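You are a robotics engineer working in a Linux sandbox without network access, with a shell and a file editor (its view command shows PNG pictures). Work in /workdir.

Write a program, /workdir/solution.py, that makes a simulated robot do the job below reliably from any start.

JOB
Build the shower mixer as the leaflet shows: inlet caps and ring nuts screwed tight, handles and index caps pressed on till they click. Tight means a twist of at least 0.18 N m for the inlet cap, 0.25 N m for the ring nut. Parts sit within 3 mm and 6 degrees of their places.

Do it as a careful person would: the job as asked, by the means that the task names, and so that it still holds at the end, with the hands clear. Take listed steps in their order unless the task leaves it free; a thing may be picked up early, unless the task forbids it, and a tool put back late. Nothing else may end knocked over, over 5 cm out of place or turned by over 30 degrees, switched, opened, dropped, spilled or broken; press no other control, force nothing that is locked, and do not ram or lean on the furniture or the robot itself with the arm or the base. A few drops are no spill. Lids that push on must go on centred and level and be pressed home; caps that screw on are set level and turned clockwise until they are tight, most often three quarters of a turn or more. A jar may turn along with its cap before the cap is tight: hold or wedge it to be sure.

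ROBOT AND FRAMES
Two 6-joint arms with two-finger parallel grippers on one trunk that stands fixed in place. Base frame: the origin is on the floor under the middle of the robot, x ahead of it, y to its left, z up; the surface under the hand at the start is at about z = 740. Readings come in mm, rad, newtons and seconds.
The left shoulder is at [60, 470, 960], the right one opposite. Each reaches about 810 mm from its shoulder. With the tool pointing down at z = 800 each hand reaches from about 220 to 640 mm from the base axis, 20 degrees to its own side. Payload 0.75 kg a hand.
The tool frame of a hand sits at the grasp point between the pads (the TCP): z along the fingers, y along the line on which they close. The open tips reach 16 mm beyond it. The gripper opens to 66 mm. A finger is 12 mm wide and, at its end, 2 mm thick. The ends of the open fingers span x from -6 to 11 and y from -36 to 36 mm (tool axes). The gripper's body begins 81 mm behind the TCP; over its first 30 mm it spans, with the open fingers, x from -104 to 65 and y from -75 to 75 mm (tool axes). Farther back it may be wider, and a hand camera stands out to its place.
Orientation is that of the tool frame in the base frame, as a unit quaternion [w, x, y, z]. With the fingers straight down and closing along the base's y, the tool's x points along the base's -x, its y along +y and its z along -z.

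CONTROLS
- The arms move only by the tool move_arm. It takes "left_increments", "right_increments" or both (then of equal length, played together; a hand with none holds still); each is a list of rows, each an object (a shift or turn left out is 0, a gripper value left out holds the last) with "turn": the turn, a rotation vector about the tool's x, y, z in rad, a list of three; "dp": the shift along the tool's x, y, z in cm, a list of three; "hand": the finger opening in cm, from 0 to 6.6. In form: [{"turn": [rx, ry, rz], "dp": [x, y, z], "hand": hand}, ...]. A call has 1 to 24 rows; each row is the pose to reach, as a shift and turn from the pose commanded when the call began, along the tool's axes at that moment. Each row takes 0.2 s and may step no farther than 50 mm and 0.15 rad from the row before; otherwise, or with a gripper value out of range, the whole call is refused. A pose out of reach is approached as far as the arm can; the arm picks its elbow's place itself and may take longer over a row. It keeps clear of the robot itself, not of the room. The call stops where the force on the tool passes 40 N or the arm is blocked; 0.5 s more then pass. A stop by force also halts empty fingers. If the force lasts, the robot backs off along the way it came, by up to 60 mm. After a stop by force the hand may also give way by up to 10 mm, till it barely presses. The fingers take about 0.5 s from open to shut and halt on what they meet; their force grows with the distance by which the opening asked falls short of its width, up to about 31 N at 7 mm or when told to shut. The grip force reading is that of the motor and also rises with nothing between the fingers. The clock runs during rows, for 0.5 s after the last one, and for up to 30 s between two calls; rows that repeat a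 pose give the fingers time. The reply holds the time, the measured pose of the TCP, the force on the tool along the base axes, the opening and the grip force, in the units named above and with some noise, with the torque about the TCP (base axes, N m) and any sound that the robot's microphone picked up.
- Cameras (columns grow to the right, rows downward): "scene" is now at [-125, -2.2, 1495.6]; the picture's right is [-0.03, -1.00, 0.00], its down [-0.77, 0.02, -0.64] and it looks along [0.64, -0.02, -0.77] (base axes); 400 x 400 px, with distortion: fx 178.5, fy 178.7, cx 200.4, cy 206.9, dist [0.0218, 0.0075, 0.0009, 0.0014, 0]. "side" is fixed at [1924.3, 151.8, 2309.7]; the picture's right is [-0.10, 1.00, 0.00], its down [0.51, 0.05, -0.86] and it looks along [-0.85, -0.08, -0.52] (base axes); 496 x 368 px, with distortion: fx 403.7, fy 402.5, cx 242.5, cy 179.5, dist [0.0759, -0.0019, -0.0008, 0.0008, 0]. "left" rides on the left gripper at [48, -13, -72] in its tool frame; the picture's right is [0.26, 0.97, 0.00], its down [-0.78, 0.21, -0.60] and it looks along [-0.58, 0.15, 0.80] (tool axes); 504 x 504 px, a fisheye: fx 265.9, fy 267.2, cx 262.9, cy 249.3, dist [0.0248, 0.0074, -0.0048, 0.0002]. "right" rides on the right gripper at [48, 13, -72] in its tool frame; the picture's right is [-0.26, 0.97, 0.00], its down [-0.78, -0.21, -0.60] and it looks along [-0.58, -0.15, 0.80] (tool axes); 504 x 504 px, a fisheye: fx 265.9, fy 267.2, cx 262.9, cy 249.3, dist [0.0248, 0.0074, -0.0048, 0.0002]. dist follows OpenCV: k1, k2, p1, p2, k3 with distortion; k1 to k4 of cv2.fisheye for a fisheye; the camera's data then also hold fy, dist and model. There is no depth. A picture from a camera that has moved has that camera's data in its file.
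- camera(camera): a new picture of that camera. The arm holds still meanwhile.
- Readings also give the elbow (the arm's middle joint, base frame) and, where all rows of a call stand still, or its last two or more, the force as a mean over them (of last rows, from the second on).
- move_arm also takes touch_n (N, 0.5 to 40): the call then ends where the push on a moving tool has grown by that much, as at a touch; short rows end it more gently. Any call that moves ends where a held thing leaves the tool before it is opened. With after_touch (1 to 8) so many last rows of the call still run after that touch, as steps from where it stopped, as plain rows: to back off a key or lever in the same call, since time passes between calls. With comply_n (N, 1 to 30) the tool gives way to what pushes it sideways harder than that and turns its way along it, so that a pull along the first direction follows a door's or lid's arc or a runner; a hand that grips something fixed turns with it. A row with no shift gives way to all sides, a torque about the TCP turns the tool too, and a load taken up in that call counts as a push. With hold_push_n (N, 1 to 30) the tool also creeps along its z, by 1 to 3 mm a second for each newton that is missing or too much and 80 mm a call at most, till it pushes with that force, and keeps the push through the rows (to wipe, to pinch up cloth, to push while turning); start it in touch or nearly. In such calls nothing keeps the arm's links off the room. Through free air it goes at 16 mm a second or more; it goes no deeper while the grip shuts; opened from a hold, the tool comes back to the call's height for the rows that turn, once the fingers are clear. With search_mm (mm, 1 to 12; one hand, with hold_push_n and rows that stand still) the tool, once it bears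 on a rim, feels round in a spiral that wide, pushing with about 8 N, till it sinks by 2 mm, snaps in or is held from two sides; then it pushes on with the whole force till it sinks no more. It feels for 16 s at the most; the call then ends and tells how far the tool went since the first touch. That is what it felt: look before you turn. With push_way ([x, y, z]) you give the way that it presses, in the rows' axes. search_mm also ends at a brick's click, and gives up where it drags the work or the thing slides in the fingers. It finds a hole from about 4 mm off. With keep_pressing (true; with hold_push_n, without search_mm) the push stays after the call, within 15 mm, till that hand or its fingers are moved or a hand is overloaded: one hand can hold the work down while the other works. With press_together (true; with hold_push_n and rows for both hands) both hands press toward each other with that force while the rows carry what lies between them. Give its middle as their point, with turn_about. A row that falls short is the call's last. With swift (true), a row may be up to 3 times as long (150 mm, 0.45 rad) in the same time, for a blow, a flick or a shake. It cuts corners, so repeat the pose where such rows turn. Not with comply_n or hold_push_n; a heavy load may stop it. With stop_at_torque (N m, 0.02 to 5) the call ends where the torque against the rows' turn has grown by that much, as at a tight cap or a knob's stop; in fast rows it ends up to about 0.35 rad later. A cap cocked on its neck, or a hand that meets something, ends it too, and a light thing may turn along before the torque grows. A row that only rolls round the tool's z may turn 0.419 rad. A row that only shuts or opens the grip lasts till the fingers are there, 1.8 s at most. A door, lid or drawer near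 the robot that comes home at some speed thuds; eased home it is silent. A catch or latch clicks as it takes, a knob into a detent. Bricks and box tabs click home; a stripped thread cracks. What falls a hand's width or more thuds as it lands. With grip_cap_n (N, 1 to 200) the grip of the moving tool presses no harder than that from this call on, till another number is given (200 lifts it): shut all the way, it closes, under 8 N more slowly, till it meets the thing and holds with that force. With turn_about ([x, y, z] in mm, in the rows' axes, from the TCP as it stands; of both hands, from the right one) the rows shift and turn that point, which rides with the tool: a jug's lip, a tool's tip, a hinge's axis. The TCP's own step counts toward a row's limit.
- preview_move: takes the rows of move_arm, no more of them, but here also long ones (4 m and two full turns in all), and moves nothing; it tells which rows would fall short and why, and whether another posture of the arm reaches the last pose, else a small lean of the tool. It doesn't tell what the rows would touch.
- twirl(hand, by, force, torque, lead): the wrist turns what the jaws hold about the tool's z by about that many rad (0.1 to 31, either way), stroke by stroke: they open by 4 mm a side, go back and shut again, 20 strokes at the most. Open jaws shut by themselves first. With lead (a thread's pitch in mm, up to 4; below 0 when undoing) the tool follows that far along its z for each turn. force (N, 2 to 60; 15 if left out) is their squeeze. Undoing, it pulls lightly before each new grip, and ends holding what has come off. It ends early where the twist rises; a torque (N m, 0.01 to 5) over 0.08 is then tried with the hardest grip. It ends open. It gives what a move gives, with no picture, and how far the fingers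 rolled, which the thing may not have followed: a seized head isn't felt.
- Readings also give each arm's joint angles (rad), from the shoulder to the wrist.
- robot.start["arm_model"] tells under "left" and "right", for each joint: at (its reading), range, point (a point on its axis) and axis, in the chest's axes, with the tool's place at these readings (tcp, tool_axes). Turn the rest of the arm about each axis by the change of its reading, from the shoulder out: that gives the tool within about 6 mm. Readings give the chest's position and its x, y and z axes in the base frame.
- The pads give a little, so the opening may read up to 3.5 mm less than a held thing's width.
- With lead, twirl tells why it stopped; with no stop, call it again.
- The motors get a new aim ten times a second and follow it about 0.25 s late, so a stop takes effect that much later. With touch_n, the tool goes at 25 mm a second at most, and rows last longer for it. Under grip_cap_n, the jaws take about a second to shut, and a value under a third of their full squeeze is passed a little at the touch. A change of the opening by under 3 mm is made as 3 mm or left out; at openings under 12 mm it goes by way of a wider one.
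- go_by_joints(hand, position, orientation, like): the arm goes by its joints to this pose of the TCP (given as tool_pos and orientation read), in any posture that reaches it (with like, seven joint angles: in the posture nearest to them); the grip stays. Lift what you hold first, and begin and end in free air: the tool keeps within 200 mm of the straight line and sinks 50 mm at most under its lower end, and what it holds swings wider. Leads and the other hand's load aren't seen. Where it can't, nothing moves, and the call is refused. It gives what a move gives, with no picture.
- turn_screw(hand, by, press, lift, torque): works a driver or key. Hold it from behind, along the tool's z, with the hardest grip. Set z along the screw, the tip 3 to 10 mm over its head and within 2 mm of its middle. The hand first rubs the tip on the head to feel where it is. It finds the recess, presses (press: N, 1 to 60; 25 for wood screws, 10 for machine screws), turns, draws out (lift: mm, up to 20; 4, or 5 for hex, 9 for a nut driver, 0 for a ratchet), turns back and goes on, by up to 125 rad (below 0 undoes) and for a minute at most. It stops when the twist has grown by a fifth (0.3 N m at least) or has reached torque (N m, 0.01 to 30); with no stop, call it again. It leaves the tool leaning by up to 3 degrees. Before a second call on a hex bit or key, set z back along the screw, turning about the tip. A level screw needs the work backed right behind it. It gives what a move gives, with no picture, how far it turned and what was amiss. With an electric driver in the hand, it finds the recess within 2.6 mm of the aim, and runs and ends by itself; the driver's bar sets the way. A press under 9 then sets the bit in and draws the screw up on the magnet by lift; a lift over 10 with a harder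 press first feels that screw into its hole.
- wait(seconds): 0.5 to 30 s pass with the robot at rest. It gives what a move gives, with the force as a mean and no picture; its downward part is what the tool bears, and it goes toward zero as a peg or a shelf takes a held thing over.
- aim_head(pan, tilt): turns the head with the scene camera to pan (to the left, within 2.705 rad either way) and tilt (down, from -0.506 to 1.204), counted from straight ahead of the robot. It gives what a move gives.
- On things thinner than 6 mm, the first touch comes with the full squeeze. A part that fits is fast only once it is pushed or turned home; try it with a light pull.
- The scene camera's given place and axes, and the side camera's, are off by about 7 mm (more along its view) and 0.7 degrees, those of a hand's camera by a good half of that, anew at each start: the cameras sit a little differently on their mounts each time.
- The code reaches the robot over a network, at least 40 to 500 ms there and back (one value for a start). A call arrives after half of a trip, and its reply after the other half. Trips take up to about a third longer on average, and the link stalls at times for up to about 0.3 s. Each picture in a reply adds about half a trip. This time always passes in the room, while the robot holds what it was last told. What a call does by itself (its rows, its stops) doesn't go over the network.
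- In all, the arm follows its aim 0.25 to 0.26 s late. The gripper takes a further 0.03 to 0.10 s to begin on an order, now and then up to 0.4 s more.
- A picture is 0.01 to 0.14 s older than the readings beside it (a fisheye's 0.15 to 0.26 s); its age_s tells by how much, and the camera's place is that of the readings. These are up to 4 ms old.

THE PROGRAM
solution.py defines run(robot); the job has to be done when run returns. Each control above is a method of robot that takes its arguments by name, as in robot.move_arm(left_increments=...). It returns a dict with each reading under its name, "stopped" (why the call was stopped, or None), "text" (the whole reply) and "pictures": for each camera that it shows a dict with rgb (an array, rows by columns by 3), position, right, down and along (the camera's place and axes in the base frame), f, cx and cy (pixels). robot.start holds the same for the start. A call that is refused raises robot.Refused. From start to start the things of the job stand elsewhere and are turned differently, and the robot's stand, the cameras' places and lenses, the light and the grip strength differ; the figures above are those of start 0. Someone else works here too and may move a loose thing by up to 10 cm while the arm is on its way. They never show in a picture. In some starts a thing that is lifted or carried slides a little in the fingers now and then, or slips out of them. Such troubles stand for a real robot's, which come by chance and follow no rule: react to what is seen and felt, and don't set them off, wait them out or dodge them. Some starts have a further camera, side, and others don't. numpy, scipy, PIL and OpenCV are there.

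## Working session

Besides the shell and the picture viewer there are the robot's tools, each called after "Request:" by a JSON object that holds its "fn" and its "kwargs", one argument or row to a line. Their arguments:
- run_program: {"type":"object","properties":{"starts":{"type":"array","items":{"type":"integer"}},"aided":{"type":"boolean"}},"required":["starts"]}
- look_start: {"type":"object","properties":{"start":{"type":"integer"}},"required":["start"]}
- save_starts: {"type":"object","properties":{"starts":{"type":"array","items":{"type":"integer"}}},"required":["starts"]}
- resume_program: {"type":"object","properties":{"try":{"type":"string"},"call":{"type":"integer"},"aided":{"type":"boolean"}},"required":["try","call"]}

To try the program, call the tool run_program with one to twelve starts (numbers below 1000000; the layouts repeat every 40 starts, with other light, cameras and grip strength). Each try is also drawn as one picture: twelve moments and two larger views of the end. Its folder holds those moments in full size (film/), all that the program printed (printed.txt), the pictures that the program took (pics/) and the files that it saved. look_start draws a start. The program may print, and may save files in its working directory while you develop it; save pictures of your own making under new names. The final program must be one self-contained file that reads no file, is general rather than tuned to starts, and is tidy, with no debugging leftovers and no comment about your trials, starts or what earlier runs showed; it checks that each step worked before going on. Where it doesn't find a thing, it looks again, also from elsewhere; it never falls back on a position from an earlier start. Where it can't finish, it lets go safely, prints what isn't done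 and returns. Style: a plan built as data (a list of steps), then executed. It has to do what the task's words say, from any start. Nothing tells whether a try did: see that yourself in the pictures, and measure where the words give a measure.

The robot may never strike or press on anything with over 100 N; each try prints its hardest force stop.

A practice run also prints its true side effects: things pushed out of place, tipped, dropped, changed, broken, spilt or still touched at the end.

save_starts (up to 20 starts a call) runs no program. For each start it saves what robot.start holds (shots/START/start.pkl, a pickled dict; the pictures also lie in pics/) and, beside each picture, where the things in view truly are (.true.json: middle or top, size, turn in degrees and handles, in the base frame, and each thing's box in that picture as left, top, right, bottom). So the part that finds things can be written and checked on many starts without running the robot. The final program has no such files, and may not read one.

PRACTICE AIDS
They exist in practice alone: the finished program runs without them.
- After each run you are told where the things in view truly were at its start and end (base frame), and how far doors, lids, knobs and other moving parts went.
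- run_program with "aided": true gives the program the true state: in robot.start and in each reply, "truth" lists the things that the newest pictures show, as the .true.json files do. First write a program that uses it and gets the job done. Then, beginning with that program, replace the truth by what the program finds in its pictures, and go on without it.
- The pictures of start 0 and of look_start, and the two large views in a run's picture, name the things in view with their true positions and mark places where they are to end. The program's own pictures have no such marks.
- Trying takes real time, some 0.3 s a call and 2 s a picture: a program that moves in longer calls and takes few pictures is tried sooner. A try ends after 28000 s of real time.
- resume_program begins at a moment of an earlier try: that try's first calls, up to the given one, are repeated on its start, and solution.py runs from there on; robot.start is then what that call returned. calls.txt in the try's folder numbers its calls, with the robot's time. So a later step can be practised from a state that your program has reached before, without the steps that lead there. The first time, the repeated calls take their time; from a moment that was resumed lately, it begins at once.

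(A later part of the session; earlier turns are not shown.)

Request:
{"fn": "run_program", "kwargs": {
  "starts": [57,58,137,211,54,63],
  "aided": true
}}

```text
start 57: the program ran to its end; ended at 915 s after 465 calls; force stops 2, the hardest at 40 N; side effects: none; picture: runs/030_start57/film.png
truly, at the start (base frame, mm): mixer body middle [534.0, -2.0, 769.0], turned 145.0 degrees; mesh strainer middle [462.0, 428.0, 755.0], turned -94.0 degrees; red cartridge middle [502.0, 359.0, 774.0], turned 139.0 degrees; chrome sleeve middle [557.0, -194.0, 762.0], turned -92.0 degrees; mesh strainer middle [458.0, 373.0, 755.0], turned -94.0 degrees; blue cartridge middle [553.0, 342.0, 774.0], turned -18.0 degrees; chrome sleeve middle [552.0, -358.0, 762.0], turned -92.0 degrees; cover plate middle [637.0, -278.0, 749.0], turned -92.0 degrees; inlet cap middle [454.0, 318.0, 754.0], turned -94.0 degrees; ring nut middle [619.0, 376.0, 752.0], turned -94.0 degrees; red handle middle [479.0, -233.0, 759.0], turned -92.0 degrees; red index cap middle [452.0, -175.0, 749.0], turned -92.0 degrees; inlet cap middle [449.0, 256.0, 754.0], turned -94.0 degrees; ring nut middle [612.0, 286.0, 752.0], turned -94.0 degrees; blue handle middle [476.0, -313.0, 759.0], turned -92.0 degrees; blue index cap middle [446.0, -370.0, 749.0], turned -92.0 degrees
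truly, at the end (base frame, mm): mixer body middle [309.0, 36.0, 769.0], turned 154.0 degrees; mesh strainer middle [288.0, -5.0, 779.0], turned -165.0 degrees; red cartridge middle [503.0, 359.0, 774.0], turned 137.0 degrees; chrome sleeve middle [557.0, -194.0, 762.0], turned -92.0 degrees; mesh strainer middle [330.0, 78.0, 779.0], turned -131.0 degrees; blue cartridge middle [553.0, 342.0, 774.0], turned -18.0 degrees; chrome sleeve middle [552.0, -358.0, 762.0], turned -92.0 degrees; cover plate middle [637.0, -278.0, 749.0], turned -92.0 degrees; inlet cap middle [330.0, 78.0, 788.0], turned -130.0 degrees; ring nut middle [619.0, 376.0, 752.0], turned -94.0 degrees; red handle middle [479.0, -233.0, 759.0], turned -92.0 degrees; red index cap middle [452.0, -175.0, 749.0], turned -92.0 degrees; inlet cap middle [309.0, 31.0, 781.0], turned 108.0 degrees; ring nut middle [612.0, 286.0, 752.0], turned -94.0 degrees; blue handle middle [476.0, -313.0, 759.0], turned -92.0 degrees; blue index cap middle [446.0, -370.0, 749.0], turned -92.0 degrees
inlet cap: the left arm was stopped: stopped in row 5 (left hand): the force on the tool passed its limit at 40 N (the readings are from after the stop); the commanded pose is now the measured one
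while freeing the hands: the left arm was stopped: stopped in row 5 (left hand): the held thing left the tool; the commanded pose is now the measured one
inlet cap: the inlet cap is no longer where it was
The mixer is built.

start 58: the program ran to its end; ended at 783 s after 541 calls; force stops 0; side effects: none; picture: runs/030_start58/film.png
truly, at the start (base frame, mm): mixer body middle [555.0, -29.0, 769.0], turned 156.0 degrees; mesh strainer middle [456.0, 318.0, 755.0], turned -90.0 degrees; red cartridge middle [558.0, 215.0, 774.0], turned -86.0 degrees; chrome sleeve middle [529.0, -302.0, 762.0], turned -88.0 degrees; mesh strainer middle [456.0, 263.0, 755.0], turned -90.0 degrees; blue cartridge middle [501.0, 204.0, 774.0], turned 16.0 degrees; chrome sleeve middle [534.0, -466.0, 762.0], turned -88.0 degrees; cover plate middle [615.0, -381.0, 749.0], turned -88.0 degrees; inlet cap middle [456.0, 208.0, 754.0], turned -90.0 degrees; ring nut middle [616.0, 279.0, 752.0], turned -90.0 degrees; red handle middle [454.0, -346.0, 759.0], turned -88.0 degrees; red index cap middle [424.0, -289.0, 749.0], turned -88.0 degrees; inlet cap middle [457.0, 146.0, 754.0], turned -90.0 degrees; ring nut middle [616.0, 189.0, 752.0], turned -90.0 degrees; blue handle middle [456.0, -426.0, 759.0], turned -88.0 degrees; blue index cap middle [430.0, -485.0, 749.0], turned -88.0 degrees
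truly, at the end (base frame, mm): mixer body middle [293.0, 53.0, 769.0], turned 155.0 degrees; mesh strainer middle [313.0, 95.0, 779.0], turned -172.0 degrees; red cartridge middle [558.0, 215.0, 774.0], turned -86.0 degrees; chrome sleeve middle [529.0, -302.0, 762.0], turned -88.0 degrees; mesh strainer middle [273.0, 11.0, 779.0], turned -136.0 degrees; blue cartridge middle [501.0, 204.0, 774.0], turned 16.0 degrees; chrome sleeve middle [534.0, -466.0, 762.0], turned -88.0 degrees; cover plate middle [615.0, -381.0, 749.0], turned -88.0 degrees; inlet cap middle [491.0, 242.0, 758.0], turned -49.0 degrees; ring nut middle [616.0, 279.0, 752.0], turned -90.0 degrees; red handle middle [454.0, -346.0, 759.0], turned -88.0 degrees; red index cap middle [424.0, -289.0, 749.0], turned -88.0 degrees; inlet cap middle [298.0, -35.0, 754.0], turned 168.0 degrees; ring nut middle [616.0, 189.0, 752.0], turned -90.0 degrees; blue handle middle [456.0, -426.0, 759.0], turned -88.0 degrees; blue index cap middle [430.0, -485.0, 749.0], turned -88.0 degrees
The mixer is built.

start 137: the program ran to its end; ended at 1120 s after 748 calls; force stops 2, the hardest at 40 N; side effects: none; picture: runs/030_start137/film.png
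truly, at the start (base frame, mm): mixer body middle [534.0, -2.0, 769.0], turned 145.0 degrees; mesh strainer middle [462.0, 427.0, 755.0], turned -94.0 degrees; red cartridge middle [502.0, 358.0, 774.0], turned 139.0 degrees; chrome sleeve middle [557.0, -194.0, 762.0], turned -92.0 degrees; mesh strainer middle [458.0, 373.0, 755.0], turned -94.0 degrees; blue cartridge middle [553.0, 341.0, 774.0], turned -18.0 degrees; chrome sleeve middle [552.0, -358.0, 762.0], turned -92.0 degrees; cover plate middle [637.0, -279.0, 749.0], turned -92.0 degrees; inlet cap middle [454.0, 318.0, 754.0], turned -94.0 degrees; ring nut middle [619.0, 376.0, 752.0], turned -94.0 degrees; red handle middle [478.0, -234.0, 759.0], turned -92.0 degrees; red index cap middle [452.0, -175.0, 749.0], turned -92.0 degrees; inlet cap middle [449.0, 256.0, 754.0], turned -94.0 degrees; ring nut middle [612.0, 286.0, 752.0], turned -94.0 degrees; blue handle middle [476.0, -314.0, 759.0], turned -92.0 degrees; blue index cap middle [446.0, -371.0, 749.0], turned -92.0 degrees
truly, at the end (base frame, mm): mixer body middle [290.0, 80.0, 769.0], turned 175.0 degrees; mesh strainer middle [286.0, 33.0, 779.0], turned -132.0 degrees; red cartridge middle [501.0, 368.0, 774.0], turned 137.0 degrees; chrome sleeve middle [557.0, -194.0, 762.0], turned -92.0 degrees; mesh strainer middle [294.0, 127.0, 779.0], turned -130.0 degrees; blue cartridge middle [553.0, 341.0, 774.0], turned -18.0 degrees; chrome sleeve middle [552.0, -358.0, 762.0], turned -92.0 degrees; cover plate middle [637.0, -279.0, 749.0], turned -92.0 degrees; inlet cap middle [294.0, 127.0, 788.0], turned -141.0 degrees; ring nut middle [619.0, 376.0, 752.0], turned -94.0 degrees; red handle middle [478.0, -234.0, 759.0],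 turned -92.0 degrees; red index cap middle [452.0, -175.0, 749.0], turned -92.0 degrees; inlet cap middle [308.0, 106.0, 784.0], turned -131.0 degrees; ring nut middle [612.0, 286.0, 752.0], turned -94.0 degrees; blue handle middle [476.0, -314.0, 759.0], turned -92.0 degrees; blue index cap middle [446.0, -371.0, 749.0], turned -92.0 degrees
mixer body: the left arm was stopped: stopped in row 11 (left hand): the held thing left the tool; the commanded pose is now the measured one
inlet cap: the left arm was stopped: stopped in row 4 (left hand): the force on the tool passed its limit at 40 N (the readings are from after the stop); the commanded pose is now the measured one
while freeing the hands: the left arm was stopped: stopped in row 4 (left hand): the held thing left the tool; the commanded pose is now the measured one
inlet cap: the inlet cap is no longer where it was
The mixer is built.

start 211: the program ran to its end; ended at 862 s after 525 calls; force stops 2, the hardest at 44 N; side effects: none; picture: runs/030_start211/film.png
truly, at the start (base frame, mm): mixer body middle [549.0, 86.0, 769.0], turned 50.0 degrees; red cartridge middle [575.0, 398.0, 774.0], turned -38.0 degrees; chrome sleeve middle [577.0, -124.0, 762.0], turned -82.0 degrees; blue cartridge middle [563.0, 321.0, 774.0], turned -112.0 degrees; chrome sleeve middle [600.0, -287.0, 762.0], turned -82.0 degrees; cover plate middle [671.0, -194.0, 749.0], turned -82.0 degrees; inlet cap middle [515.0, 355.0, 754.0], turned -90.0 degrees; ring nut middle [675.0, 425.0, 752.0], turned -90.0 degrees; red handle middle [507.0, -177.0, 759.0], turned -82.0 degrees; red index cap middle [471.0, -123.0, 749.0], turned -82.0 degrees; inlet cap middle [515.0, 293.0, 754.0], turned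 -90.0 degrees; ring nut middle [675.0, 335.0, 752.0], turned -90.0 degrees; blue handle middle [518.0, -256.0, 759.0], turned -82.0 degrees; blue index cap middle [499.0, -317.0, 749.0], turned -82.0 degrees; trim tray middle [584.0, -206.0, 746.0], turned -82.0 degrees
truly, at the end (base frame, mm): mixer body middle [277.0, 65.0, 769.0], turned 39.0 degrees; red cartridge middle [568.0, 410.0, 774.0], turned -39.0 degrees; chrome sleeve middle [577.0, -124.0, 762.0], turned -82.0 degrees; blue cartridge middle [563.0, 321.0, 774.0], turned -112.0 degrees; chrome sleeve middle [600.0, -287.0, 762.0], turned -82.0 degrees; cover plate middle [671.0, -194.0, 749.0], turned -82.0 degrees; inlet cap middle [352.0, -30.0, 751.0], turned -100.0 degrees; ring nut middle [675.0, 425.0, 752.0], turned -90.0 degrees; red handle middle [507.0, -177.0, 759.0], turned -82.0 degrees; inlet cap middle [309.0, 24.0, 788.0], turned -122.0 degrees; ring nut middle [675.0, 335.0, 752.0], turned -90.0 degrees; blue handle middle [518.0, -256.0, 759.0], turned -82.0 degrees; blue index cap middle [499.0, -317.0, 749.0], turned -82.0 degrees; cartridge tray middle [600.0, 380.0, 746.0], turned -90.0 degrees; trim tray middle [584.0, -206.0, 746.0], turned -82.0 degrees
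inlet cap: the left arm was stopped: stopped in row 6 (left hand): the arm was blocked; the commanded pose is now the measured one
while freeing the hands: the left arm was stopped: stopped in row 3 (left hand): the force on the tool passed its limit at 40 N (the readings are from after the stop); the commanded pose is now the measured one
The mixer is built.

start 54: the program ran to its end; ended at 916 s after 536 calls; force stops 3, the hardest at 40 N; side effects: none; picture: runs/030_start54/film.png
truly, at the start (base frame, mm): mixer body middle [502.0, 30.0, 769.0], turned 100.0 degrees; mesh strainer middle [458.0, 396.0, 755.0], turned -92.0 degrees; red cartridge middle [536.0, 353.0, 774.0], turned -92.0 degrees; chrome sleeve middle [546.0, -193.0, 762.0], turned -92.0 degrees; mesh strainer middle [456.0, 341.0, 755.0], turned -92.0 degrees; blue cartridge middle [566.0, 306.0, 774.0], turned 154.0 degrees; chrome sleeve middle [540.0, -356.0, 762.0], turned -92.0 degrees; cover plate middle [626.0, -278.0, 749.0], turned -92.0 degrees; inlet cap middle [454.0, 286.0, 754.0], turned -92.0 degrees; ring nut middle [616.0, 350.0, 752.0], turned -92.0 degrees; red handle middle [467.0, -232.0, 759.0], turned -92.0 degrees; red index cap middle [442.0, -173.0, 749.0], turned -92.0 degrees; inlet cap middle [451.0, 224.0, 754.0], turned -92.0 degrees; ring nut middle [613.0, 260.0, 752.0], turned -92.0 degrees; blue handle middle [465.0, -312.0, 759.0], turned -92.0 degrees; blue index cap middle [434.0, -369.0, 749.0], turned -92.0 degrees
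truly, at the end (base frame, mm): mixer body middle [277.0, 92.0, 769.0], turned 179.0 degrees; red cartridge middle [530.0, 363.0, 774.0], turned -91.0 degrees; chrome sleeve middle [546.0, -193.0, 762.0], turned -92.0 degrees; blue cartridge middle [566.0, 306.0, 774.0], turned 154.0 degrees; chrome sleeve middle [540.0, -356.0, 762.0], turned -92.0 degrees; cover plate middle [626.0, -278.0, 749.0], turned -92.0 degrees; inlet cap middle [290.0, 117.0, 784.0], turned -150.0 degrees; ring nut middle [616.0, 350.0, 752.0], turned -92.0 degrees; red handle middle [467.0, -232.0, 759.0], turned -92.0 degrees; red index cap middle [442.0, -173.0, 749.0], turned -92.0 degrees; inlet cap middle [278.0, 139.0, 788.0], turned -93.0 degrees; ring nut middle [613.0, 260.0, 752.0], turned -92.0 degrees; blue handle middle [465.0, -312.0, 759.0], turned -92.0 degrees; blue index cap middle [434.0, -369.0, 749.0], turned -92.0 degrees; cartridge tray middle [540.0, 308.0, 746.0], turned -92.0 degrees; trim tray middle [538.0, -274.0, 746.0], turned -92.0 degrees
inlet cap: the left arm was stopped: stopped in row 5 (left hand): the arm was blocked; the commanded pose is now the measured one
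inlet cap: the left arm was stopped: stopped in row 5 (left hand): the force on the tool passed its limit at 40 N (the readings are from after the stop); the commanded pose is now the measured one
The mixer is built.

start 63: the program ran to its end; ended at 448 s after 258 calls; force stops 4, the hardest at 40 N; side effects: none; picture: runs/030_start63/film.png
truly, at the start (base frame, mm): mixer body middle [545.0, 27.0, 769.0], turned 35.0 degrees; mesh strainer middle [465.0, 415.0, 755.0], turned -90.0 degrees; red cartridge middle [499.0, 366.0, 774.0], turned 78.0 degrees; chrome sleeve middle [554.0, -186.0, 762.0], turned -93.0 degrees; mesh strainer middle [465.0, 360.0, 755.0], turned -90.0 degrees; blue cartridge middle [530.0, 311.0, 774.0], turned 68.0 degrees; chrome sleeve middle [545.0, -350.0, 762.0], turned -93.0 degrees; cover plate middle [632.0, -272.0, 749.0], turned -93.0 degrees; inlet cap middle [465.0, 305.0, 754.0], turned -90.0 degrees; ring nut middle [625.0, 375.0, 752.0], turned -90.0 degrees; red handle middle [474.0, -224.0, 759.0], turned -93.0 degrees; red index cap middle [450.0, -165.0, 749.0], turned -93.0 degrees; inlet cap middle [465.0, 243.0, 754.0], turned -90.0 degrees; ring nut middle [625.0, 285.0, 752.0], turned -90.0 degrees; blue handle middle [470.0, -304.0, 759.0], turned -93.0 degrees; blue index cap middle [439.0, -360.0, 749.0], turned -93.0 degrees
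truly, at the end (base frame, mm): mixer body middle [266.0, 94.0, 769.0], turned 29.0 degrees; red cartridge middle [502.0, 372.0, 774.0], turned 78.0 degrees; chrome sleeve middle [554.0, -186.0, 762.0], turned -93.0 degrees; blue cartridge middle [530.0, 311.0, 774.0], turned 68.0 degrees; chrome sleeve middle [545.0, -350.0, 762.0], turned -93.0 degrees; cover plate middle [632.0, -272.0, 749.0], turned -93.0 degrees; inlet cap middle [289.0, 53.0, 788.0], turned -136.0 degrees; ring nut middle [625.0, 375.0, 752.0], turned -90.0 degrees; red handle middle [474.0, -224.0, 759.0], turned -93.0 degrees; red index cap middle [450.0, -165.0, 749.0], turned -93.0 degrees; inlet cap middle [192.0, -314.0, 754.0], turned -125.0 degrees; ring nut middle [625.0, 285.0, 752.0], turned -90.0 degrees; blue handle middle [470.0, -304.0, 759.0], turned -93.0 degrees; blue index cap middle [439.0, -360.0, 749.0], turned -93.0 degrees; cartridge tray middle [550.0, 330.0, 746.0], turned -90.0 degrees; trim tray middle [544.0, -268.0, 746.0], turned -93.0 degrees
inlet cap: the left arm was stopped: stopped in row 6 (left hand): the arm was blocked; the commanded pose is now the measured one
while freeing the hands: the left arm was stopped: stopped in row 4 (left hand): the force on the tool passed its limit at 40 N (the readings are from after the stop); the commanded pose is now the measured one
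inlet cap: the left arm was stopped: stopped in row 5 (left hand): the force on the tool passed its limit at 40 N (the readings are from after the stop); the commanded pose is now the measured one
while freeing the hands: the left arm was stopped: stopped in row 5 (left hand): the force on the tool passed its limit at 40 N (the readings are from after the stop); the commanded pose is now the measured one
inlet cap: the inlet cap is no longer where it was
inlet cap: the fingers did not close on the inlet cap
inlet cap: the fingers did not close on the inlet cap
inlet cap: the fingers did not close on the inlet cap
Not done: inlet cap
```

```bash
cd /workdir; grep -H -E 'RESULT|TROUBLE|Error' runs/030_*/log.txt | sed -e 's/runs.030_start//' -e 's/.log.txt:/ /' -e 's/ yaw.*//' | sort -k4,4 -s | cut -c1-150
```

```text
137 169 RESULT A 0 s1 -1.1 -3.2 F -23 10 s2 -1.5 -3.2 F -17 8 seat 0.58 38.2 TRUE off [0.2 0.7] z [37. 58.] tilt 0
137 234 RESULT A 1 s1 2.4 -2.5 F -19 7 s2 2.3 -3.0 F -16 7 seat 0.81 37.9 TRUE off [ 0.1 -0.1] z [37. 58.] tilt 0
137 302 RESULT A 0 s1 2.4 -2.8 F -15 8 s2 2.4 -4.1 F -13 5 seat 0.52 38.1 TRUE off [-0.1  0.1] z [37. 58.] tilt 0
137 364 RESULT A 1 s1 0.2 -1.2 F -26 12 s2 -0.9 -1.4 F -26 10 seat 0.76 37.8 TRUE off [-0.1 -0.3] z [37. 58.] tilt 0
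211 143 RESULT A 0 s1 -1.4 -2.9 F -31 8 s2 -1.7 -2.7 F -23 7 seat 0.90 38.1 TRUE off [ 0.3 -0.2] z [37. 58.] tilt 0
54 154 RESULT A 0 s1 -0.8 -2.6 F -24 11 s2 -1.4 -2.8 F -18 9 seat 0.58 38.1 TRUE off [ 0.6 -0.1] z [37. 58.] tilt 0
54 200 RESULT A 0 s1 -2.3 -3.4 F -24 14 s2 -2.7 -3.7 F -16 10 seat 0.47 39.0 TRUE off [ 0.3 -0.7] z [37. 58.] tilt 0
54 258 RESULT A 0 s1 -2.1 -6.1 F -18 14 s2 -2.1 -6.2 F -15 11 seat 0.46 35.1 TRUE off [ 0.5 -0. ] z [37. 58.] tilt 0
57 141 RESULT A 0 s1 -0.8 -2.7 F -22 9 s2 -1.4 -2.9 F -18 9 seat 0.65 37.8 TRUE off [-0.7 -0. ] z [37. 58.] tilt 0
58 153 RESULT A 0 s1 -1.3 -2.6 F -26 13 s2 -2.0 -2.7 F -18 8 seat 0.63 37.9 TRUE off [ 0.6 -0.1] z [37. 58.] tilt 0
58 227 RESULT A 1 s1 -1.3 -3.1 F -18 10 s2 -1.6 -3.3 F -22 6 seat 0.81 37.7 TRUE off [-0.3 -0.8] z [37. 58.] tilt 0
58 294 RESULT A 0 s1 -0.5 -3.1 F -26 12 s2 -1.1 -3.0 F -18 8 seat 0.58 37.8 TRUE off [-0.1 -0.2] z [37. 58.] tilt 0
58 350 RESULT A 1 s1 -0.3 -3.6 F -26 8 s2 -1.0 -3.8 F -24 9 seat 0.82 37.9 TRUE off [-0.5  0.4] z [37. 58.] tilt 0
58 415 RESULT A 0 s1 1.7 -2.4 F -19 7 s2 1.9 -3.2 F -18 8 seat 0.61 38.1 TRUE off [-0.7 -0. ] z [37. 58.] tilt 0
58 487 RESULT A 1 s1 1.8 -2.6 F -19 8 s2 1.8 -3.5 F -16 7 seat 0.79 38.0 TRUE off [-0.8 -0.2] z [37. 58.] tilt 0
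63 135 RESULT A 0 s1 -1.2 -2.6 F -26 10 s2 -1.7 -2.6 F -21 8 seat 0.88 38.3 TRUE off [-0.4  0.5] z [37. 58.] tilt 0
137 193 RESULT B 1 s1 1.4 -3.4 F -13 4 s2 1.4 -3.4 F -13 4 seat 0.81 38.0 TRUE off [0.2 0.1] z [37. 58.] tilt 0
137 256 RESULT B 0 s1 1.6 -2.7 F -10 6 s2 1.6 -2.7 F -10 6 seat 0.54 38.6 TRUE off [0.8 0.1] z [37. 58.] tilt 0
137 322 RESULT B 1 s1 1.2 -2.7 F -13 6 s2 1.2 -2.7 F -13 6 seat 0.78 37.7 TRUE off [ 0.1 -0.1] z [37. 58.] tilt 0
137 385 RESULT B 0 s1 0.2 -4.2 F -20 7 s2 0.2 -4.2 F -20 7 seat 0.53 38.1 TRUE off [-0.1  0.1] z [37. 58.] tilt 0
211 217 RESULT B 1 s1 0.1 -2.2 F -20 15 s2 0.1 -2.2 F -20 15 seat 0.63 37.1 TRUE off [ 0.1 -0.8] z [37. 58.] tilt 0
54 297 RESULT B 1 s1 -1.0 -3.3 F -23 10 s2 -1.0 -3.3 F -23 10 seat 0.64 37.7 TRUE off [-0.2  0. ] z [37. 58.] tilt 0
58 174 RESULT B 1 s1 0.6 -2.0 F -21 6 s2 0.6 -2.0 F -21 6 seat 0.81 37.7 TRUE off [-0.3 -0.8] z [37. 58.] tilt 0
58 249 RESULT B 0 s1 -0.5 -2.5 F -27 10 s2 -0.5 -2.5 F -27 10 seat 0.60 38.0 TRUE off [-1.4  0.4] z [37. 58.] tilt 0
58 314 RESULT B 1 s1 -1.0 -2.2 F -26 9 s2 -1.0 -2.2 F -26 9 seat 0.85 37.8 TRUE off [ 0.8 -0.2] z [37. 58.] tilt 0
58 370 RESULT B 0 s1 1.7 -2.8 F -17 9 s2 1.7 -2.8 F -17 9 seat 0.63 37.9 TRUE off [ 0.7 -0.2] z [37. 58.] tilt 0
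58 438 RESULT B 1 s1 -0.0 -1.5 F -23 10 s2 -0.0 -1.5 F -23 10 seat 0.83 37.9 TRUE off [0.1 0.2] z [37. 58.] tilt 0
58 506 RESULT B 0 s1 -0.8 -2.4 F -25 11 s2 -0.8 -2.4 F -25 11 seat 0.65 37.9 TRUE off [-0.3  0.9] z [37. 58.] tilt 0
137 213 RESULT D 0 s1 2.3 -2.8 F -16 6 s2 2.3 -2.8 F -16 6 seat 0.58 38.4 TRUE off [-0.4 -0.3] z [37. 58.] tilt 0
137 281 RESULT D 1 s1 2.2 -2.5 F -18 7 s2 2.2 -2.5 F -18 7 seat 0.78 38.0 TRUE off [-0.3 -0.5] z [37. 58.] tilt 0
137 343 RESULT D 0 s1 2.5 -3.1 F -16 8 s2 2.5 -3.1 F -16 8 seat 0.49 37.9 TRUE off [-0.2 -0.1] z [37. 58.] tilt 0
58 198 RESULT D 0 s1 0.4 -3.5 F -21 8 s2 0.4 -3.5 F -21 8 seat 0.62 38.0 TRUE off [0.3 0.8] z [37. 58.] tilt 0
58 272 RESULT D 1 s1 -1.1 -2.9 F -32 12 s2 -1.1 -2.9 F -32 12 seat 0.85 38.0 TRUE off [-0.7  0.2] z [37. 58.] tilt 0
58 392 RESULT D 1 s1 2.2 -2.3 F -21 7 s2 2.2 -2.3 F -21 7 seat 0.80 38.0 TRUE off [-0.  -0.2] z [37. 58.] tilt 0
58 465 RESULT D 0 s1 2.0 -3.2 F -24 12 s2 2.0 -3.2 F -24 12 seat 0.63 38.0 TRUE off [ 0.1 -0. ] z [37. 58.] tilt 0
58 526 RESULT D 1 s1 1.4 -2.1 F -17 7 s2 1.4 -2.1 F -17 7 seat 0.83 38.2 TRUE off [-0.2 -0.4] z [37. 58.] tilt 0
137 392 TROUBLE in recover the left arm was stopped: stopped in row 4 (left hand): the held thing left the tool; the commanded pose is now the measure
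211 153 TROUBLE in recover the left arm was stopped: stopped in row 3 (left hand): the force on the tool passed its limit at 40 N (the readings are fr
57 148 TROUBLE in recover the left arm was stopped: stopped in row 5 (left hand): the held thing left the tool; the commanded pose is now the measured
63 144 TROUBLE in recover the left arm was stopped: stopped in row 4 (left hand): the force on the tool passed its limit at 40 N (the readings are fro
63 174 TROUBLE in recover the left arm was stopped: stopped in row 5 (left hand): the force on the tool passed its limit at 40 N (the readings are fro
137 24 TROUBLE the left arm was stopped: stopped in row 11 (left hand): the held thing left the tool; the commanded pose is now the measured one 
137 390 TROUBLE the left arm was stopped: stopped in row 6 (left hand): the force on the tool passed its limit at 40 N (the readings are from after th
137 391 TROUBLE the left arm was stopped: stopped in row 4 (left hand): the force on the tool passed its limit at 40 N (the readings are from after th
137 401 TROUBLE the inlet cap is no longer where it was 
137 441 TROUBLE the left arm was stopped: stopped in row 2 (left hand): the held thing left the tool; the commanded pose is now the measured one TRUE 
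137 462 TROUBLE the fingers did not close on the inlet cap TRUE off [-15.7 -74.5] z [26. 61.] tilt 87
137 481 TROUBLE the fingers did not close on the inlet cap TRUE off [ 0.1 -0.2] z [37. 58.] tilt 0
137 500 TROUBLE the fingers did not close on the inlet cap TRUE off [-15.7 -74.5] z [26. 61.] tilt 87
137 517 TROUBLE the fingers did not close on the inlet cap TRUE off [ 0.1 -0.2] z [37. 58.] tilt 0
137 533 TROUBLE the fingers did not close on the inlet cap TRUE off [-15.7 -74.5] z [26. 61.] tilt 87
137 549 TROUBLE the fingers did not close on the inlet cap TRUE off [ 0.1 -0.2] z [37. 58.] tilt 0
137 564 TROUBLE the fingers did not close on the inlet cap TRUE off [-15.7 -74.5] z [26. 61.] tilt 87
137 584 TROUBLE the fingers did not close on the inlet cap TRUE off [ 0.1 -0.2] z [37. 58.] tilt 0
137 600 TROUBLE the fingers did not close on the inlet cap TRUE off [-15.7 -74.5] z [26. 61.] tilt 87
137 617 TROUBLE the fingers did not close on the inlet cap TRUE off [ 0.1 -0.2] z [37. 58.] tilt 0
137 637 TROUBLE the fingers did not close on the inlet cap TRUE off [-15.7 -74.5] z [26. 61.] tilt 87
137 654 TROUBLE the fingers did not close on the inlet cap TRUE off [ 0.1 -0.2] z [37. 58.] tilt 0
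137 672 TROUBLE the fingers did not close on the inlet cap TRUE off [-15.7 -74.5] z [26. 61.] tilt 87
137 688 TROUBLE the fingers did not close on the inlet cap TRUE off [ 0.1 -0.2] z [37. 58.] tilt 0
137 705 TROUBLE the fingers did not close on the inlet cap TRUE off [-15.7 -74.5] z [26. 61.] tilt 87
137 724 TROUBLE the fingers did not close on the inlet cap TRUE off [ 0.1 -0.2] z [37. 58.] tilt 0
137 742 TROUBLE the fingers did not close on the inlet cap TRUE off [-15.7 -74.5] z [26. 61.] tilt 87
211 148 TROUBLE the left arm was stopped: stopped in row 7 (left hand): the arm was blocked; the commanded pose is now the measured one TRUE off [-0.3
211 149 TROUBLE the left arm was stopped: stopped in row 6 (left hand): the arm was blocked; the commanded pose is now the measured one 
211 180 TROUBLE the left arm was stopped: stopped in row 2 (left hand): the force on the tool passed its limit at 44 N (the readings are from after th
211 234 TROUBLE the left arm was stopped: stopped in row 2 (left hand): the held thing left the tool; the commanded pose is now the measured one TRUE 
211 246 TROUBLE the fingers did not close on the inlet cap TRUE off [ -0.9 -99. ] z [33. 63.] tilt 14
211 260 TROUBLE the fingers did not close on the inlet cap TRUE off [-0.9 -5. ] z [33. 63.] tilt 14
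211 284 TROUBLE the fingers did not close on the inlet cap TRUE off [ -0.9 -99. ] z [33. 63.] tilt 14
211 297 TROUBLE the fingers did not close on the inlet cap TRUE off [-0.9 -5. ] z [33. 63.] tilt 14
211 313 TROUBLE the fingers did not close on the inlet cap TRUE off [ -0.9 -99. ] z [33. 63.] tilt 14
211 329 TROUBLE the fingers did not close on the inlet cap TRUE off [-0.9 -5. ] z [33. 63.] tilt 14
211 347 TROUBLE the fingers did not close on the inlet cap TRUE off [ -0.9 -99. ] z [33. 63.] tilt 14
211 365 TROUBLE the fingers did not close on the inlet cap TRUE off [-0.9 -5. ] z [33. 63.] tilt 14
211 382 TROUBLE the fingers did not close on the inlet cap TRUE off [ -0.9 -99. ] z [33. 63.] tilt 14
211 398 TROUBLE the fingers did not close on the inlet cap TRUE off [-0.9 -5. ] z [33. 63.] tilt 14
211 414 TROUBLE the fingers did not close on the inlet cap TRUE off [ -0.9 -99. ] z [33. 63.] tilt 14
211 431 TROUBLE the fingers did not close on the inlet cap TRUE off [-0.9 -5. ] z [33. 63.] tilt 14
211 445 TROUBLE the fingers did not close on the inlet cap TRUE off [ -0.9 -99. ] z [33. 63.] tilt 14
211 496 TROUBLE the fingers did not close on the inlet cap TRUE off [-0.9 -5. ] z [33. 63.] tilt 14
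211 519 TROUBLE the fingers did not close on the inlet cap TRUE off [ -0.9 -99. ] z [33. 63.] tilt 14
54 158 TROUBLE the left arm was stopped: stopped in row 6 (left hand): the arm was blocked; the commanded pose is now the measured one TRUE off [0.2 1
54 159 TROUBLE the left arm was stopped: stopped in row 5 (left hand): the arm was blocked; the commanded pose is now the measured one 
54 210 TROUBLE the left arm was stopped: stopped in row 6 (left hand): the force on the tool passed its limit at 40 N (the readings are from after the
54 211 TROUBLE the left arm was stopped: stopped in row 5 (left hand): the force on the tool passed its limit at 40 N (the readings are from after the
54 262 TROUBLE the left arm was stopped: stopped in row 6 (left hand): the force on the tool passed its limit at 40 N (the readings are from after the
54 316 TROUBLE the left arm was stopped: stopped in row 2 (left hand): the held thing left the tool; the commanded pose is now the measured one TRUE o
54 336 TROUBLE the fingers did not close on the inlet cap TRUE off [-12.6 -72.2] z [24. 63.] tilt 90
54 352 TROUBLE the fingers did not close on the inlet cap TRUE off [-0.2 -0. ] z [37. 58.] tilt 0
54 368 TROUBLE the fingers did not close on the inlet cap TRUE off [-12.6 -72.2] z [24. 63.] tilt 90
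54 381 TROUBLE the fingers did not close on the inlet cap TRUE off [-0.2 -0. ] z [37. 58.] tilt 0
54 396 TROUBLE the fingers did not close on the inlet cap TRUE off [-12.6 -72.2] z [24. 63.] tilt 90
54 410 TROUBLE the fingers did not close on the inlet cap TRUE off [-0.2 -0. ] z [37. 58.] tilt 0
54 425 TROUBLE the fingers did not close on the inlet cap TRUE off [-12.6 -72.2] z [24. 63.] tilt 90
54 438 TROUBLE the fingers did not close on the inlet cap TRUE off [-0.2 -0. ] z [37. 58.] tilt 0
54 450 TROUBLE the fingers did not close on the inlet cap TRUE off [-12.6 -72.2] z [24. 63.] tilt 90
54 463 TROUBLE the fingers did not close on the inlet cap TRUE off [-0.2 -0. ] z [37. 58.] tilt 0
54 477 TROUBLE the fingers did not close on the inlet cap TRUE off [-12.6 -72.2] z [24. 63.] tilt 90
54 490 TROUBLE the fingers did not close on the inlet cap TRUE off [-0.2 -0. ] z [37. 58.] tilt 0
54 505 TROUBLE the fingers did not close on the inlet cap TRUE off [-12.6 -72.2] z [24. 63.] tilt 90
54 517 TROUBLE the fingers did not close on the inlet cap TRUE off [-0.2 -0. ] z [37. 58.] tilt 0
54 530 TROUBLE the fingers did not close on the inlet cap TRUE off [-12.6 -72.2] z [24. 63.] tilt 90
57 146 TROUBLE the left arm was stopped: stopped in row 6 (left hand): the force on the tool passed its limit at 40 N (the readings are from after the
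57 147 TROUBLE the left arm was stopped: stopped in row 5 (left hand): the force on the tool passed its limit at 40 N (the readings are from after the
57 157 TROUBLE the inlet cap is no longer where it was 
57 207 TROUBLE the left arm was stopped: stopped in row 11 (left hand): the held thing left the tool; the commanded pose is now the measured one TRUE 
57 226 TROUBLE the inlet cap is no longer where it was TRUE off [ -2.2 -42.5] z [30. 51.] tilt 180
57 244 TROUBLE the inlet cap is no longer where it was TRUE off [-0.5  0. ] z [37. 58.] tilt 0
57 262 TROUBLE the inlet cap is no longer where it was TRUE off [ -2.2 -42.5] z [30. 51.] tilt 180
57 280 TROUBLE the inlet cap is no longer where it was TRUE off [-0.5  0. ] z [37. 58.] tilt 0
57 298 TROUBLE the inlet cap is no longer where it was TRUE off [ -2.2 -42.5] z [30. 51.] tilt 180
57 316 TROUBLE the inlet cap is no longer where it was TRUE off [-0.5  0. ] z [37. 58.] tilt 0
57 331 TROUBLE the fingers did not close on the inlet cap TRUE off [ -2.2 -42.5] z [30. 51.] tilt 180
57 348 TROUBLE the fingers did not close on the inlet cap TRUE off [-0.5  0. ] z [37. 58.] tilt 0
57 361 TROUBLE the inlet cap is no longer where it was TRUE off [ -2.2 -42.5] z [30. 51.] tilt 180
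57 372 TROUBLE the fingers did not close on the inlet cap TRUE off [-0.5  0. ] z [37. 58.] tilt 0
57 385 TROUBLE the inlet cap is no longer where it was TRUE off [ -2.2 -42.5] z [30. 51.] tilt 180
57 400 TROUBLE the fingers did not close on the inlet cap TRUE off [-0.5  0. ] z [37. 58.] tilt 0
57 417 TROUBLE the fingers did not close on the inlet cap TRUE off [ -2.2 -42.5] z [30. 51.] tilt 180
57 428 TROUBLE the inlet cap is no longer where it was TRUE off [-0.5  0. ] z [37. 58.] tilt 0
57 435 TROUBLE the inlet cap is no longer where it was TRUE off [ -2.2 -42.5] z [30. 51.] tilt 180
57 446 TROUBLE the fingers did not close on the inlet cap TRUE off [-0.5  0. ] z [37. 58.] tilt 0
57 459 TROUBLE the inlet cap is no longer where it was TRUE off [ -2.2 -42.5] z [30. 51.] tilt 180
58 320 TROUBLE the left arm was stopped: stopped in row 9 (left hand): the held thing left the tool; the commanded pose is now the measured one TRUE o
63 139 TROUBLE the left arm was stopped: stopped in row 7 (left hand): the arm was blocked; the commanded pose is now the measured one TRUE off [0.3 5
63 140 TROUBLE the left arm was stopped: stopped in row 6 (left hand): the arm was blocked; the commanded pose is now the measured one 
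63 172 TROUBLE the left arm was stopped: stopped in row 2 (left hand): the force on the tool passed its limit at 40 N (the readings are from after the
63 173 TROUBLE the left arm was stopped: stopped in row 5 (left hand): the force on the tool passed its limit at 40 N (the readings are from after the
63 191 TROUBLE the inlet cap is no longer where it was 
63 218 TROUBLE the fingers did not close on the inlet cap 
63 234 TROUBLE the fingers did not close on the inlet cap 
63 253 TROUBLE the fingers did not close on the inlet cap 
```

```bash
cd /workdir; cat dev/common.py; cat src/c_view.py; sed -n 1,242p src/f_search.py | grep -n -A28 -E 'def (follow_body|colour_gain|fit_held)'; cat runs/028_start239/printed.txt; cat runs/028_start211/pics/176_left.json
```

```text
import sys,pickle,glob,json,time,os
sys.path.insert(0,'/workdir/dev')
def _load(names):
    for f in names: exec(compile(open(f).read(),f,'exec'),globals())
_load(sorted(glob.glob('/workdir/src/[a-z]_*.py')))
from mont import mont
np.set_printoptions(suppress=True,linewidth=200,precision=2)
def pics(run):
    out=[]
    for k,e in pickle.load(open(f'/workdir/runs/{run}/log.pkl','rb')):
        if k=='pic':
            p=dict(list(e['reply']['pictures'].values())[0]);p['truth']=e['reply'].get('truth');p['last']=e['last'];p['tag']=e['tag'];p['side']=e['side'];out.append(p)
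    return out
def truth(start,name):
    T={}
    for f in glob.glob(f'/workdir/shots/{start}/pics/*.true.json'):
        for t in json.load(open(f))['things']:
            if t['name']==name:T[tuple(t['centre'])]=flat_pose(t['centre'][0],t['centre'][1],t['foot_top_z'][0],np.radians(t['yaw']))
    return list(T.values())
def draw(view,items,box=None,s=3,gamma=1,flip=False):
    if box is None: box=(0,0,view.raw.shape[1],view.raw.shape[0])
    elif box=='auto':
        uv=np.vstack([view.outline(sh,T)[1] for sh,T in items]+[np.zeros((0,2))])
        if len(uv)==0: uv=np.array([[100,100],[400,400]])
        lo=np.maximum(uv.min(0)-15,0).astype(int);hi=(uv.max(0)+15).astype(int);box=(*lo,*hi)
        if s>20: s=s/max(hi-lo)
    im=(255*(view.raw[box[1]:box[3],box[0]:box[2],::-1]/255.)**gamma).astype(np.uint8)
    im=cv2.resize(im,None,fx=s,fy=s,interpolation=cv2.INTER_CUBIC)
    for sh,T in items:
        X,uv,n,w,place,h=view.peaks(sh,T,3)
        if not len(X):continue
        vote=(h*np.exp(-0.5*(place/0.8)**2)).max(1)
        for u,v in zip(uv,vote):
            cv2.circle(im,tuple(np.rint(((u-box[:2]+.5)*s-.5)*8).astype(int).tolist()),8,(0,255,0) if v>0.35 else (255,0,255),-1,cv2.LINE_AA,3)
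    return im
def grid(p,box,s,name=None,gamma=1):
    im=cv2.resize((255*(p['rgb'][box[1]:box[3],box[0]:box[2],::-1]/255.)**gamma).astype(np.uint8),None,fx=s,fy=s,interpolation=cv2.INTER_CUBIC)
    if name:cv2.imwrite(name,im)
    return im
def shots(run):
    out=pickle.load(open(f'/workdir/runs/{run}/shots.pkl','rb'))
    F=sorted((f for f in glob.glob(f'/workdir/runs/{run}/pics/*.png') if not os.path.basename(f).startswith('000')),key=lambda f:int(os.path.basename(f).split('_')[0]))
    for s,f in zip(out,F if "start18" in run and run<"021" else F[len(F)-len(out):]):s["file"]=f
    return out
def mkview(s):
    if 'rgb' not in s['pic']:s['pic']['rgb']=cv2.imread(s['file'])[...,::-1].copy()
    v=View(s['pic'],s['white']);v.pose=s['pose'];v.gap=s['gap'];v.q=s['q'];v.mount=s['mount'];v.bare=v.blind.copy();v.blind|=finger_mask(v,s['mount'],s['gap']);return v
def tpose(t): return flat_pose(t['centre'][0],t['centre'][1],t['foot_top_z'][0],np.radians(t['yaw']))

# ---------------------------------------------------------------- pictures

Fit = namedtuple("Fit", "pose info support count")


class View:
    """One picture with its lens. Poses handed to it are those of a thing in the camera's frame."""

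    def __init__(self, picture, white=None):
        self.f = np.array([picture["f"], picture.get("fy", picture["f"])])
        self.c = np.array([picture["cx"], picture["cy"]])
        self.dist = np.array(picture.get("dist", [0] * 5), float)
        self.fisheye = picture.get("model") == "fisheye"
        axes = np.array([picture["right"], picture["down"], picture["along"]]).T
        self.given = pose(nearest_rotation(axes), picture["position"])
        self.raw = np.asarray(picture["rgb"])
        self.blind = np.zeros(self.raw.shape[:2], np.uint8)
        if self.fisheye:
            v, u = np.mgrid[:self.raw.shape[0], :self.raw.shape[1]]
            self.blind[np.hypot(u - self.c[0], v - self.c[1]) > 1.02 * self.f[0]] = 1
        self.white = self.find_white() if white is None else white
        self.rgb = cv2.GaussianBlur((self.raw / self.white).astype(np.float32), (0, 0), 0.6)
        self.in_front = []

    def find_white(self):
        """The colour of the bare table: the commonest tint among bright, nearly grey pixels."""
        px = self.raw[::3, ::3].reshape(-1, 3).astype(float) + 1
        tint = np.log(px[:, [0, 2]] / px[:, 1:2])
        ok = (px[:, 1] > 90) & (px.max(1) < 252) & (np.abs(tint).max(1) < 0.2)
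        if ok.sum() < 50:
            return np.full(3, 200.0)
        mid = np.median(tint[ok], 0)
        for width in (0.12, 0.08, 0.05):
            near = ok & (norm(tint - mid) < width)
            mid = tint[near].mean(0) if near.any() else mid
        return 200 * np.exp([mid[0], 0, mid[1]])

    @cached_property
    def tints(self):
        """For each pixel and each stuff, how much the pixel has that stuff's colour."""
        logs = np.log(self.rgb + 0.04)
        a, b = logs[..., 0] - logs[..., 1], logs[..., 1] - logs[..., 2]
        maps = np.zeros((*a.shape, len(TINT)), np.float32)
        maps[..., BRASS] = ramp(b, 0.2, 0.45) * ramp(a, -0.05, 0.05) * ramp(b - a, -0.15, 0.05)
        maps[..., RED] = ramp(a, 0.25, 0.5) * ramp(a - b, 0.1, 0.3)
        maps[..., BLUE] = ramp(-a - b, 0.45, 0.7)
        maps[..., GREY] = 1 - maps.max(-1)
        bright = self.raw[..., :2].min(-1)
        maps[..., GLARE] = ramp(bright / (np.percentile(bright, 99.9) + 1), 0.88, 0.95)
        return maps

    @cached_property
    def edges(self):
        """For each pixel and each of eight directions, how sharp an edge passes near it."""
        gx, gy = (cv2.Sobel(self.rgb, cv2.CV_32F, k, 1 - k) / 8 for k in (1, 0))
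        xx, yy, xy = dot(gx, gx), dot(gy, gy), dot(gx, gy)
        size = np.sqrt((xx + yy) / 3) / (0.25 + cv2.blur(self.rgb.mean(-1), (7, 7)))
        size = np.maximum(size - 0.5 * cv2.blur(size, (9, 9)), 0) * (self.blind == 0)
        angle, sharp = np.arctan2(2 * xy, xx - yy), size ** 2 / (size ** 2 + 0.015 ** 2)
        return np.dstack([cv2.dilate((sharp * ramp(np.cos(angle - k * math.pi / 4), 0.5, 0.85)).astype(np.float32),
                                     np.ones((3, 3))) for k in range(8)])

    def project(self, X):
        k = self.dist
        if self.fisheye:
            r = np.hypot(X[..., 0], X[..., 1]) + 1e-9
            a = np.arctan2(r, X[..., 2])
            s = a * a
            scale = a * (1 + s * (k[0] + s * (k[1] + s * (k[2] + s * k[3])))) / r
            return X[..., :2] * scale[..., None] * self.f + self.c
        xy = X[..., :2] / np.maximum(X[..., 2:], 1e-6)
        s = dot(xy, xy)[..., None]
        skew = 2 * k[[2, 3]] * xy.prod(-1)[..., None] + k[[3, 2]] * (s + 2 * xy * xy)
        return (xy * (1 + s * (k[0] + s * k[1])) + skew) * self.f + self.c

    def rays(self, uv):
        goal = np.asarray(uv, float)
        xy = (goal - self.c) / self.f
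        for _ in range(6):
            a = norm(xy)[..., None] + 1e-9
            ray = np.concatenate([xy * np.sin(a) / a, np.cos(a)] if self.fisheye else [xy, a * 0 + 1], -1)
            xy = xy + (goal - self.project(ray)) / self.f
        return unit(ray)

    def clear(self, uv):
        """Which pixel places lie in the picture and not behind the hand."""
        h, w = self.blind.shape
        u, v = np.rint(uv[..., 0]).astype(int), np.rint(uv[..., 1]).astype(int)
        inside = (u > 2) & (v > 2) & (u < w - 3) & (v < h - 3)
        return inside & (self.blind[np.clip(v, 0, h - 1), np.clip(u, 0, w - 1)] == 0)

    def outline(self, shape, T):
        """The edges of a shape that this picture should show, with their normals in the picture."""
        X, out, weight, inner, outer = shape.contour(inv(T)[:3, 3])
        Xc = apply(T, X)
        uv = self.project(Xc)
        n = unit(self.project(apply(T, X + 0.1 * out)) - uv)
        ok = self.clear(uv) & (Xc[:, 2] > 5)
        for other, To in self.in_front:
            if other is not shape:
                for side in (-2.5, 2.5):
                    ray = self.rays(uv + side * n) @ To[:3, :3]
                    ok &= other.cast(inv(To)[:3, 3], ray)[0] > norm(Xc)
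        return X[ok], uv[ok], n[ok], weight[ok], inner[ok], outer[ok]

    def strength(self, uv, n, inner, outer, offsets):
        """How strongly each sample's kind of edge shows at offsets along its normal."""
        along = np.c_[-n[:, 1], n[:, 0]][:, None]
        at = uv[:, None] + offsets[None, :, None] * n[:, None]
        step = 0.7 * n[:, None]
        g = sum(sample(self.rgb, p - step) - sample(self.rgb, p + step) for p in (at - along, at + along)) / 2.8
        level = sample(self.rgb, at).mean(-1).mean(-1, keepdims=True)
        tint = TINT[inner] - TINT[np.maximum(outer, 0)]
        coloured = (norm(tint) > 0.3)[:, None]
        grey = g.mean(-1)
        plain = np.where((outer == BORE)[:, None], np.maximum(grey, -0.4 * grey), 0.8 * norm(g) / 1.732)
        plain = np.where((inner == DARK)[:, None] & (outer != DARK)[:, None], np.maximum(-grey, 0), plain)
        value = np.where(coloured, 1.3 * np.maximum(dot(g, unit(tint)[:, None]), 0), plain)
        return value / (0.25 + level) * self.clear(at)

    def peaks(self, shape, T, reach):
        """For each edge sample, the places along its normal where the picture has an edge."""
        X, uv, n, weight, inner, outer = self.outline(shape, T)
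        offsets = np.arange(-reach, reach + 0.1, 0.5)
        s = self.strength(uv, n, inner, outer, offsets)
        a, b, c = s[:, :-2], s[:, 1:-1], s[:, 2:]
        top = (b > a) & (b >= c) & (a > 0) & (c > 0)
        place = offsets[1:-1] + 0.25 * (a - c) / np.minimum(a - 2 * b + c, -1e-9) * top
        height = np.where(top, b * b / (b * b + 0.03 ** 2), 0) * (0.6 + 0.4 * b / (b.max(1, keepdims=True) + 1e-9))
        return X, uv, n, weight, place, height

    def fit(self, shape, T, prior, scales):
        """Move a shape till its edges lie on those of the picture.

        prior is the information matrix, in the shape's frame, of the pose that it starts from."""
        centre = T
        info, support, count = np.zeros((6, 6)), 0.0, 0
        for scale in scales:
            X, uv, n, weight, place, height = self.peaks(shape, T, math.ceil(2.5 * scale + 1))
            count = len(X)
            if count < 8:
                return Fit(T, np.zeros((6, 6)), 0.0, count)
            slope = np.stack([dot(self.project(apply(T, X + 0.01 * e)) - uv, n) / 0.01 for e in np.eye(3)], 1)
            J = np.hstack([slope, np.cross(X, slope)])
            d, off = np.zeros(6), twist(inv(centre) @ T)
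            for _ in range(5):
                miss = place - (J @ d)[:, None]
                vote = height * np.exp(-0.5 * (miss / scale) ** 2)
                best = vote.argmax(1)[:, None]
                vote, miss = np.take_along_axis(vote, best, 1)[:, 0], np.take_along_axis(miss, best, 1)[:, 0]
                w = weight * vote / (2 * max(scale, 0.8)) ** 2
                info = J.T @ (J * w[:, None])
                d = d + np.linalg.solve(info + prior, J.T @ (w * miss) - prior @ (off + d))
            T = T @ nudge(d)
            support = float(weight @ vote / weight.sum())
        return Fit(T, info, support, count)


def best_fit(fits):
    return max(fits, key=lambda fit: fit.support, default=None)


def loose(shift, turn):
    """The information matrix of a pose known to these standard deviations."""
    return np.diag(np.r_[np.ones(3) * shift, np.ones(3) * turn] ** -2.0)

135:def follow_body(view, shape, T):
136-    """A fit of the body, as far as it is built, at or near the pose where it was last seen."""
137-    prior = loose([4, 4, 1], [0.004, 0.004, 0.04])
138-    fit = view.fit(shape, inv(view.pose) @ T, prior, (8, 6, 4, 3, 2, 1.2, 0.8, 0.8))
139-    return fit if fit.support > 0.3 else best_fit([fit] + refits(view, shape, T, [0.0], 0.2))
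140-
141-
142-def pin_down(view, name, T, span=3):
143-    """The best match of a part within a small span of a pose, scored by how far it passes chance."""
144-    shifts = square_grid(*[np.arange(-span, span + 1.0)] * 2)
145-    found = []
146-    for turn in np.arange(-3, 4) * 0.015 if name == PLATE else [0.0]:
147-        guess = T @ flat_pose(0, 0, 0, turn)
148-        score = scan(view, KINDS[name].shape, guess, shifts)
149-        found.append(Sighting(score.max() - KINDS[name].chance, name, moved(guess, shifts[score.argmax()])))
150-    return max(found, key=lambda s: s.score)
151-
152-
153-def plates_by_holes(view, poses, most):
154-    """Poses of the plate, each from one of its holes that shows on the tiles round these poses."""
155-    for _, T in sweep(view, PLATE_HOLE, poses)[:most]:
156-        ways = [T @ flat_pose(0, 0, 0, yaw) @ flat_pose(TOWER_X, 0, 0) for yaw in np.arange(0, 6.28, 0.04)]
157-        yield max(ways, key=lambda P: scan(view, KINDS[PLATE].shape, P, np.zeros((1, 3)))[0])
158-
159-
160-def spot_fallen_plate(view, tiles):
161-    """Sightings of a plate that may lean on other things or lie on top of them."""
162-    def faces_camera(T):
163-        return unit(view.pose[:3, 3] - T[:3, 3]) @ T[:3, 2] > 0.55
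--
213:def fit_held(view, mount, name, held):
214-    """The pose in the hand of a part that was last known at held, and may have slid or swung since."""
215-    kind = KINDS[name]
216-    lever = np.eye(6)
217-    lever[0, 4], lever[1, 3] = kind.hold, -kind.hold
218-    prior = lever.T @ loose(1.5, [0.03, 0.03, 0.03 if name == PLATE else 0.001]) @ lever
219-    tool, pivot = view.pose @ inv(mount), pose(None, apply(held, (0, 0, kind.hold + 3)))
220-    shifts = square_grid(np.arange(-6, 6.1, 0.75), np.arange(-6, 10.1, 0.75))[:, [0, 2, 1]]
221-    found = []
222-    for pitch in np.arange(-6, 7) * 0.06:
223-        guess = pivot @ pose(rot(EY * pitch)) @ inv(pivot) @ held
224-        score = scan(view, kind.shape, tool @ guess, shifts @ tool[:3, :3].T)
225-        found.append((score.max(), moved(guess, shifts[score.argmax()])))
226-    guesses = [guess for _, guess in sorted(found, key=lambda pair: -pair[0])[:3]]
227-    stayed = view.fit(kind.shape, inv(mount) @ held, prior, (4, 3, 2, 1.5, 1, 1))
228-    slid = best_fit(view.fit(kind.shape, inv(mount) @ guess, prior, (2, 1.5, 1, 1)) for guess in guesses)
229-    return slid if slid.support > max(0.42, 1.25 * stayed.support) else stayed
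230-
231-
232:def colour_gain(view, T, without, name, at):
233-    """How much better the colours in a picture agree with a shape once a part stands on it at a place."""
234-    kind, eye = KINDS[name], apply(inv(T), view.pose[:3, 3])
235-    span = np.linspace(-1.6, 1.6, 40) * kind.radius
236-    rays = unit(square_grid(span, span) + at + EZ * kind.height / 2 - eye)
237-    uv = view.project(apply(inv(view.pose) @ T, eye + 100 * rays))
238-    before, after = (np.where(np.isin(stuff, (BRASS, RED, BLUE)), stuff, GREY)
239-                     for _, stuff in (shape.cast(eye, rays) for shape in (without, without.joined(kind.shape, at))))
240-    differ = (before != after) & view.clear(uv)
241-    gain = lookup(view, view.tints, uv, after)[0] - lookup(view, view.tints, uv, before)[0]
242-    return float(gain[differ].sum() / max(differ.sum(), 10))
inlet cap: the inlet cap sits too high
inlet cap: the left arm was stopped: stopped in row 6 (left hand): the held thing left the tool; the commanded pose is now the measured one
The mixer is built.
{"position": [294.8, 13.4, 890.9], "right": [0.7085, 0.7014, -0.0788], "down": [0.5453, -0.4731, 0.692], "along": [0.4481, -0.5331, -0.7177], "f": 265.9, "cx": 262.9, "cy": 249.3, "fy": 267.2, "dist": [0.0248, 0.0074, -0.0048, 0.0002], "model": "fisheye", "age_s": 0.232}
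```

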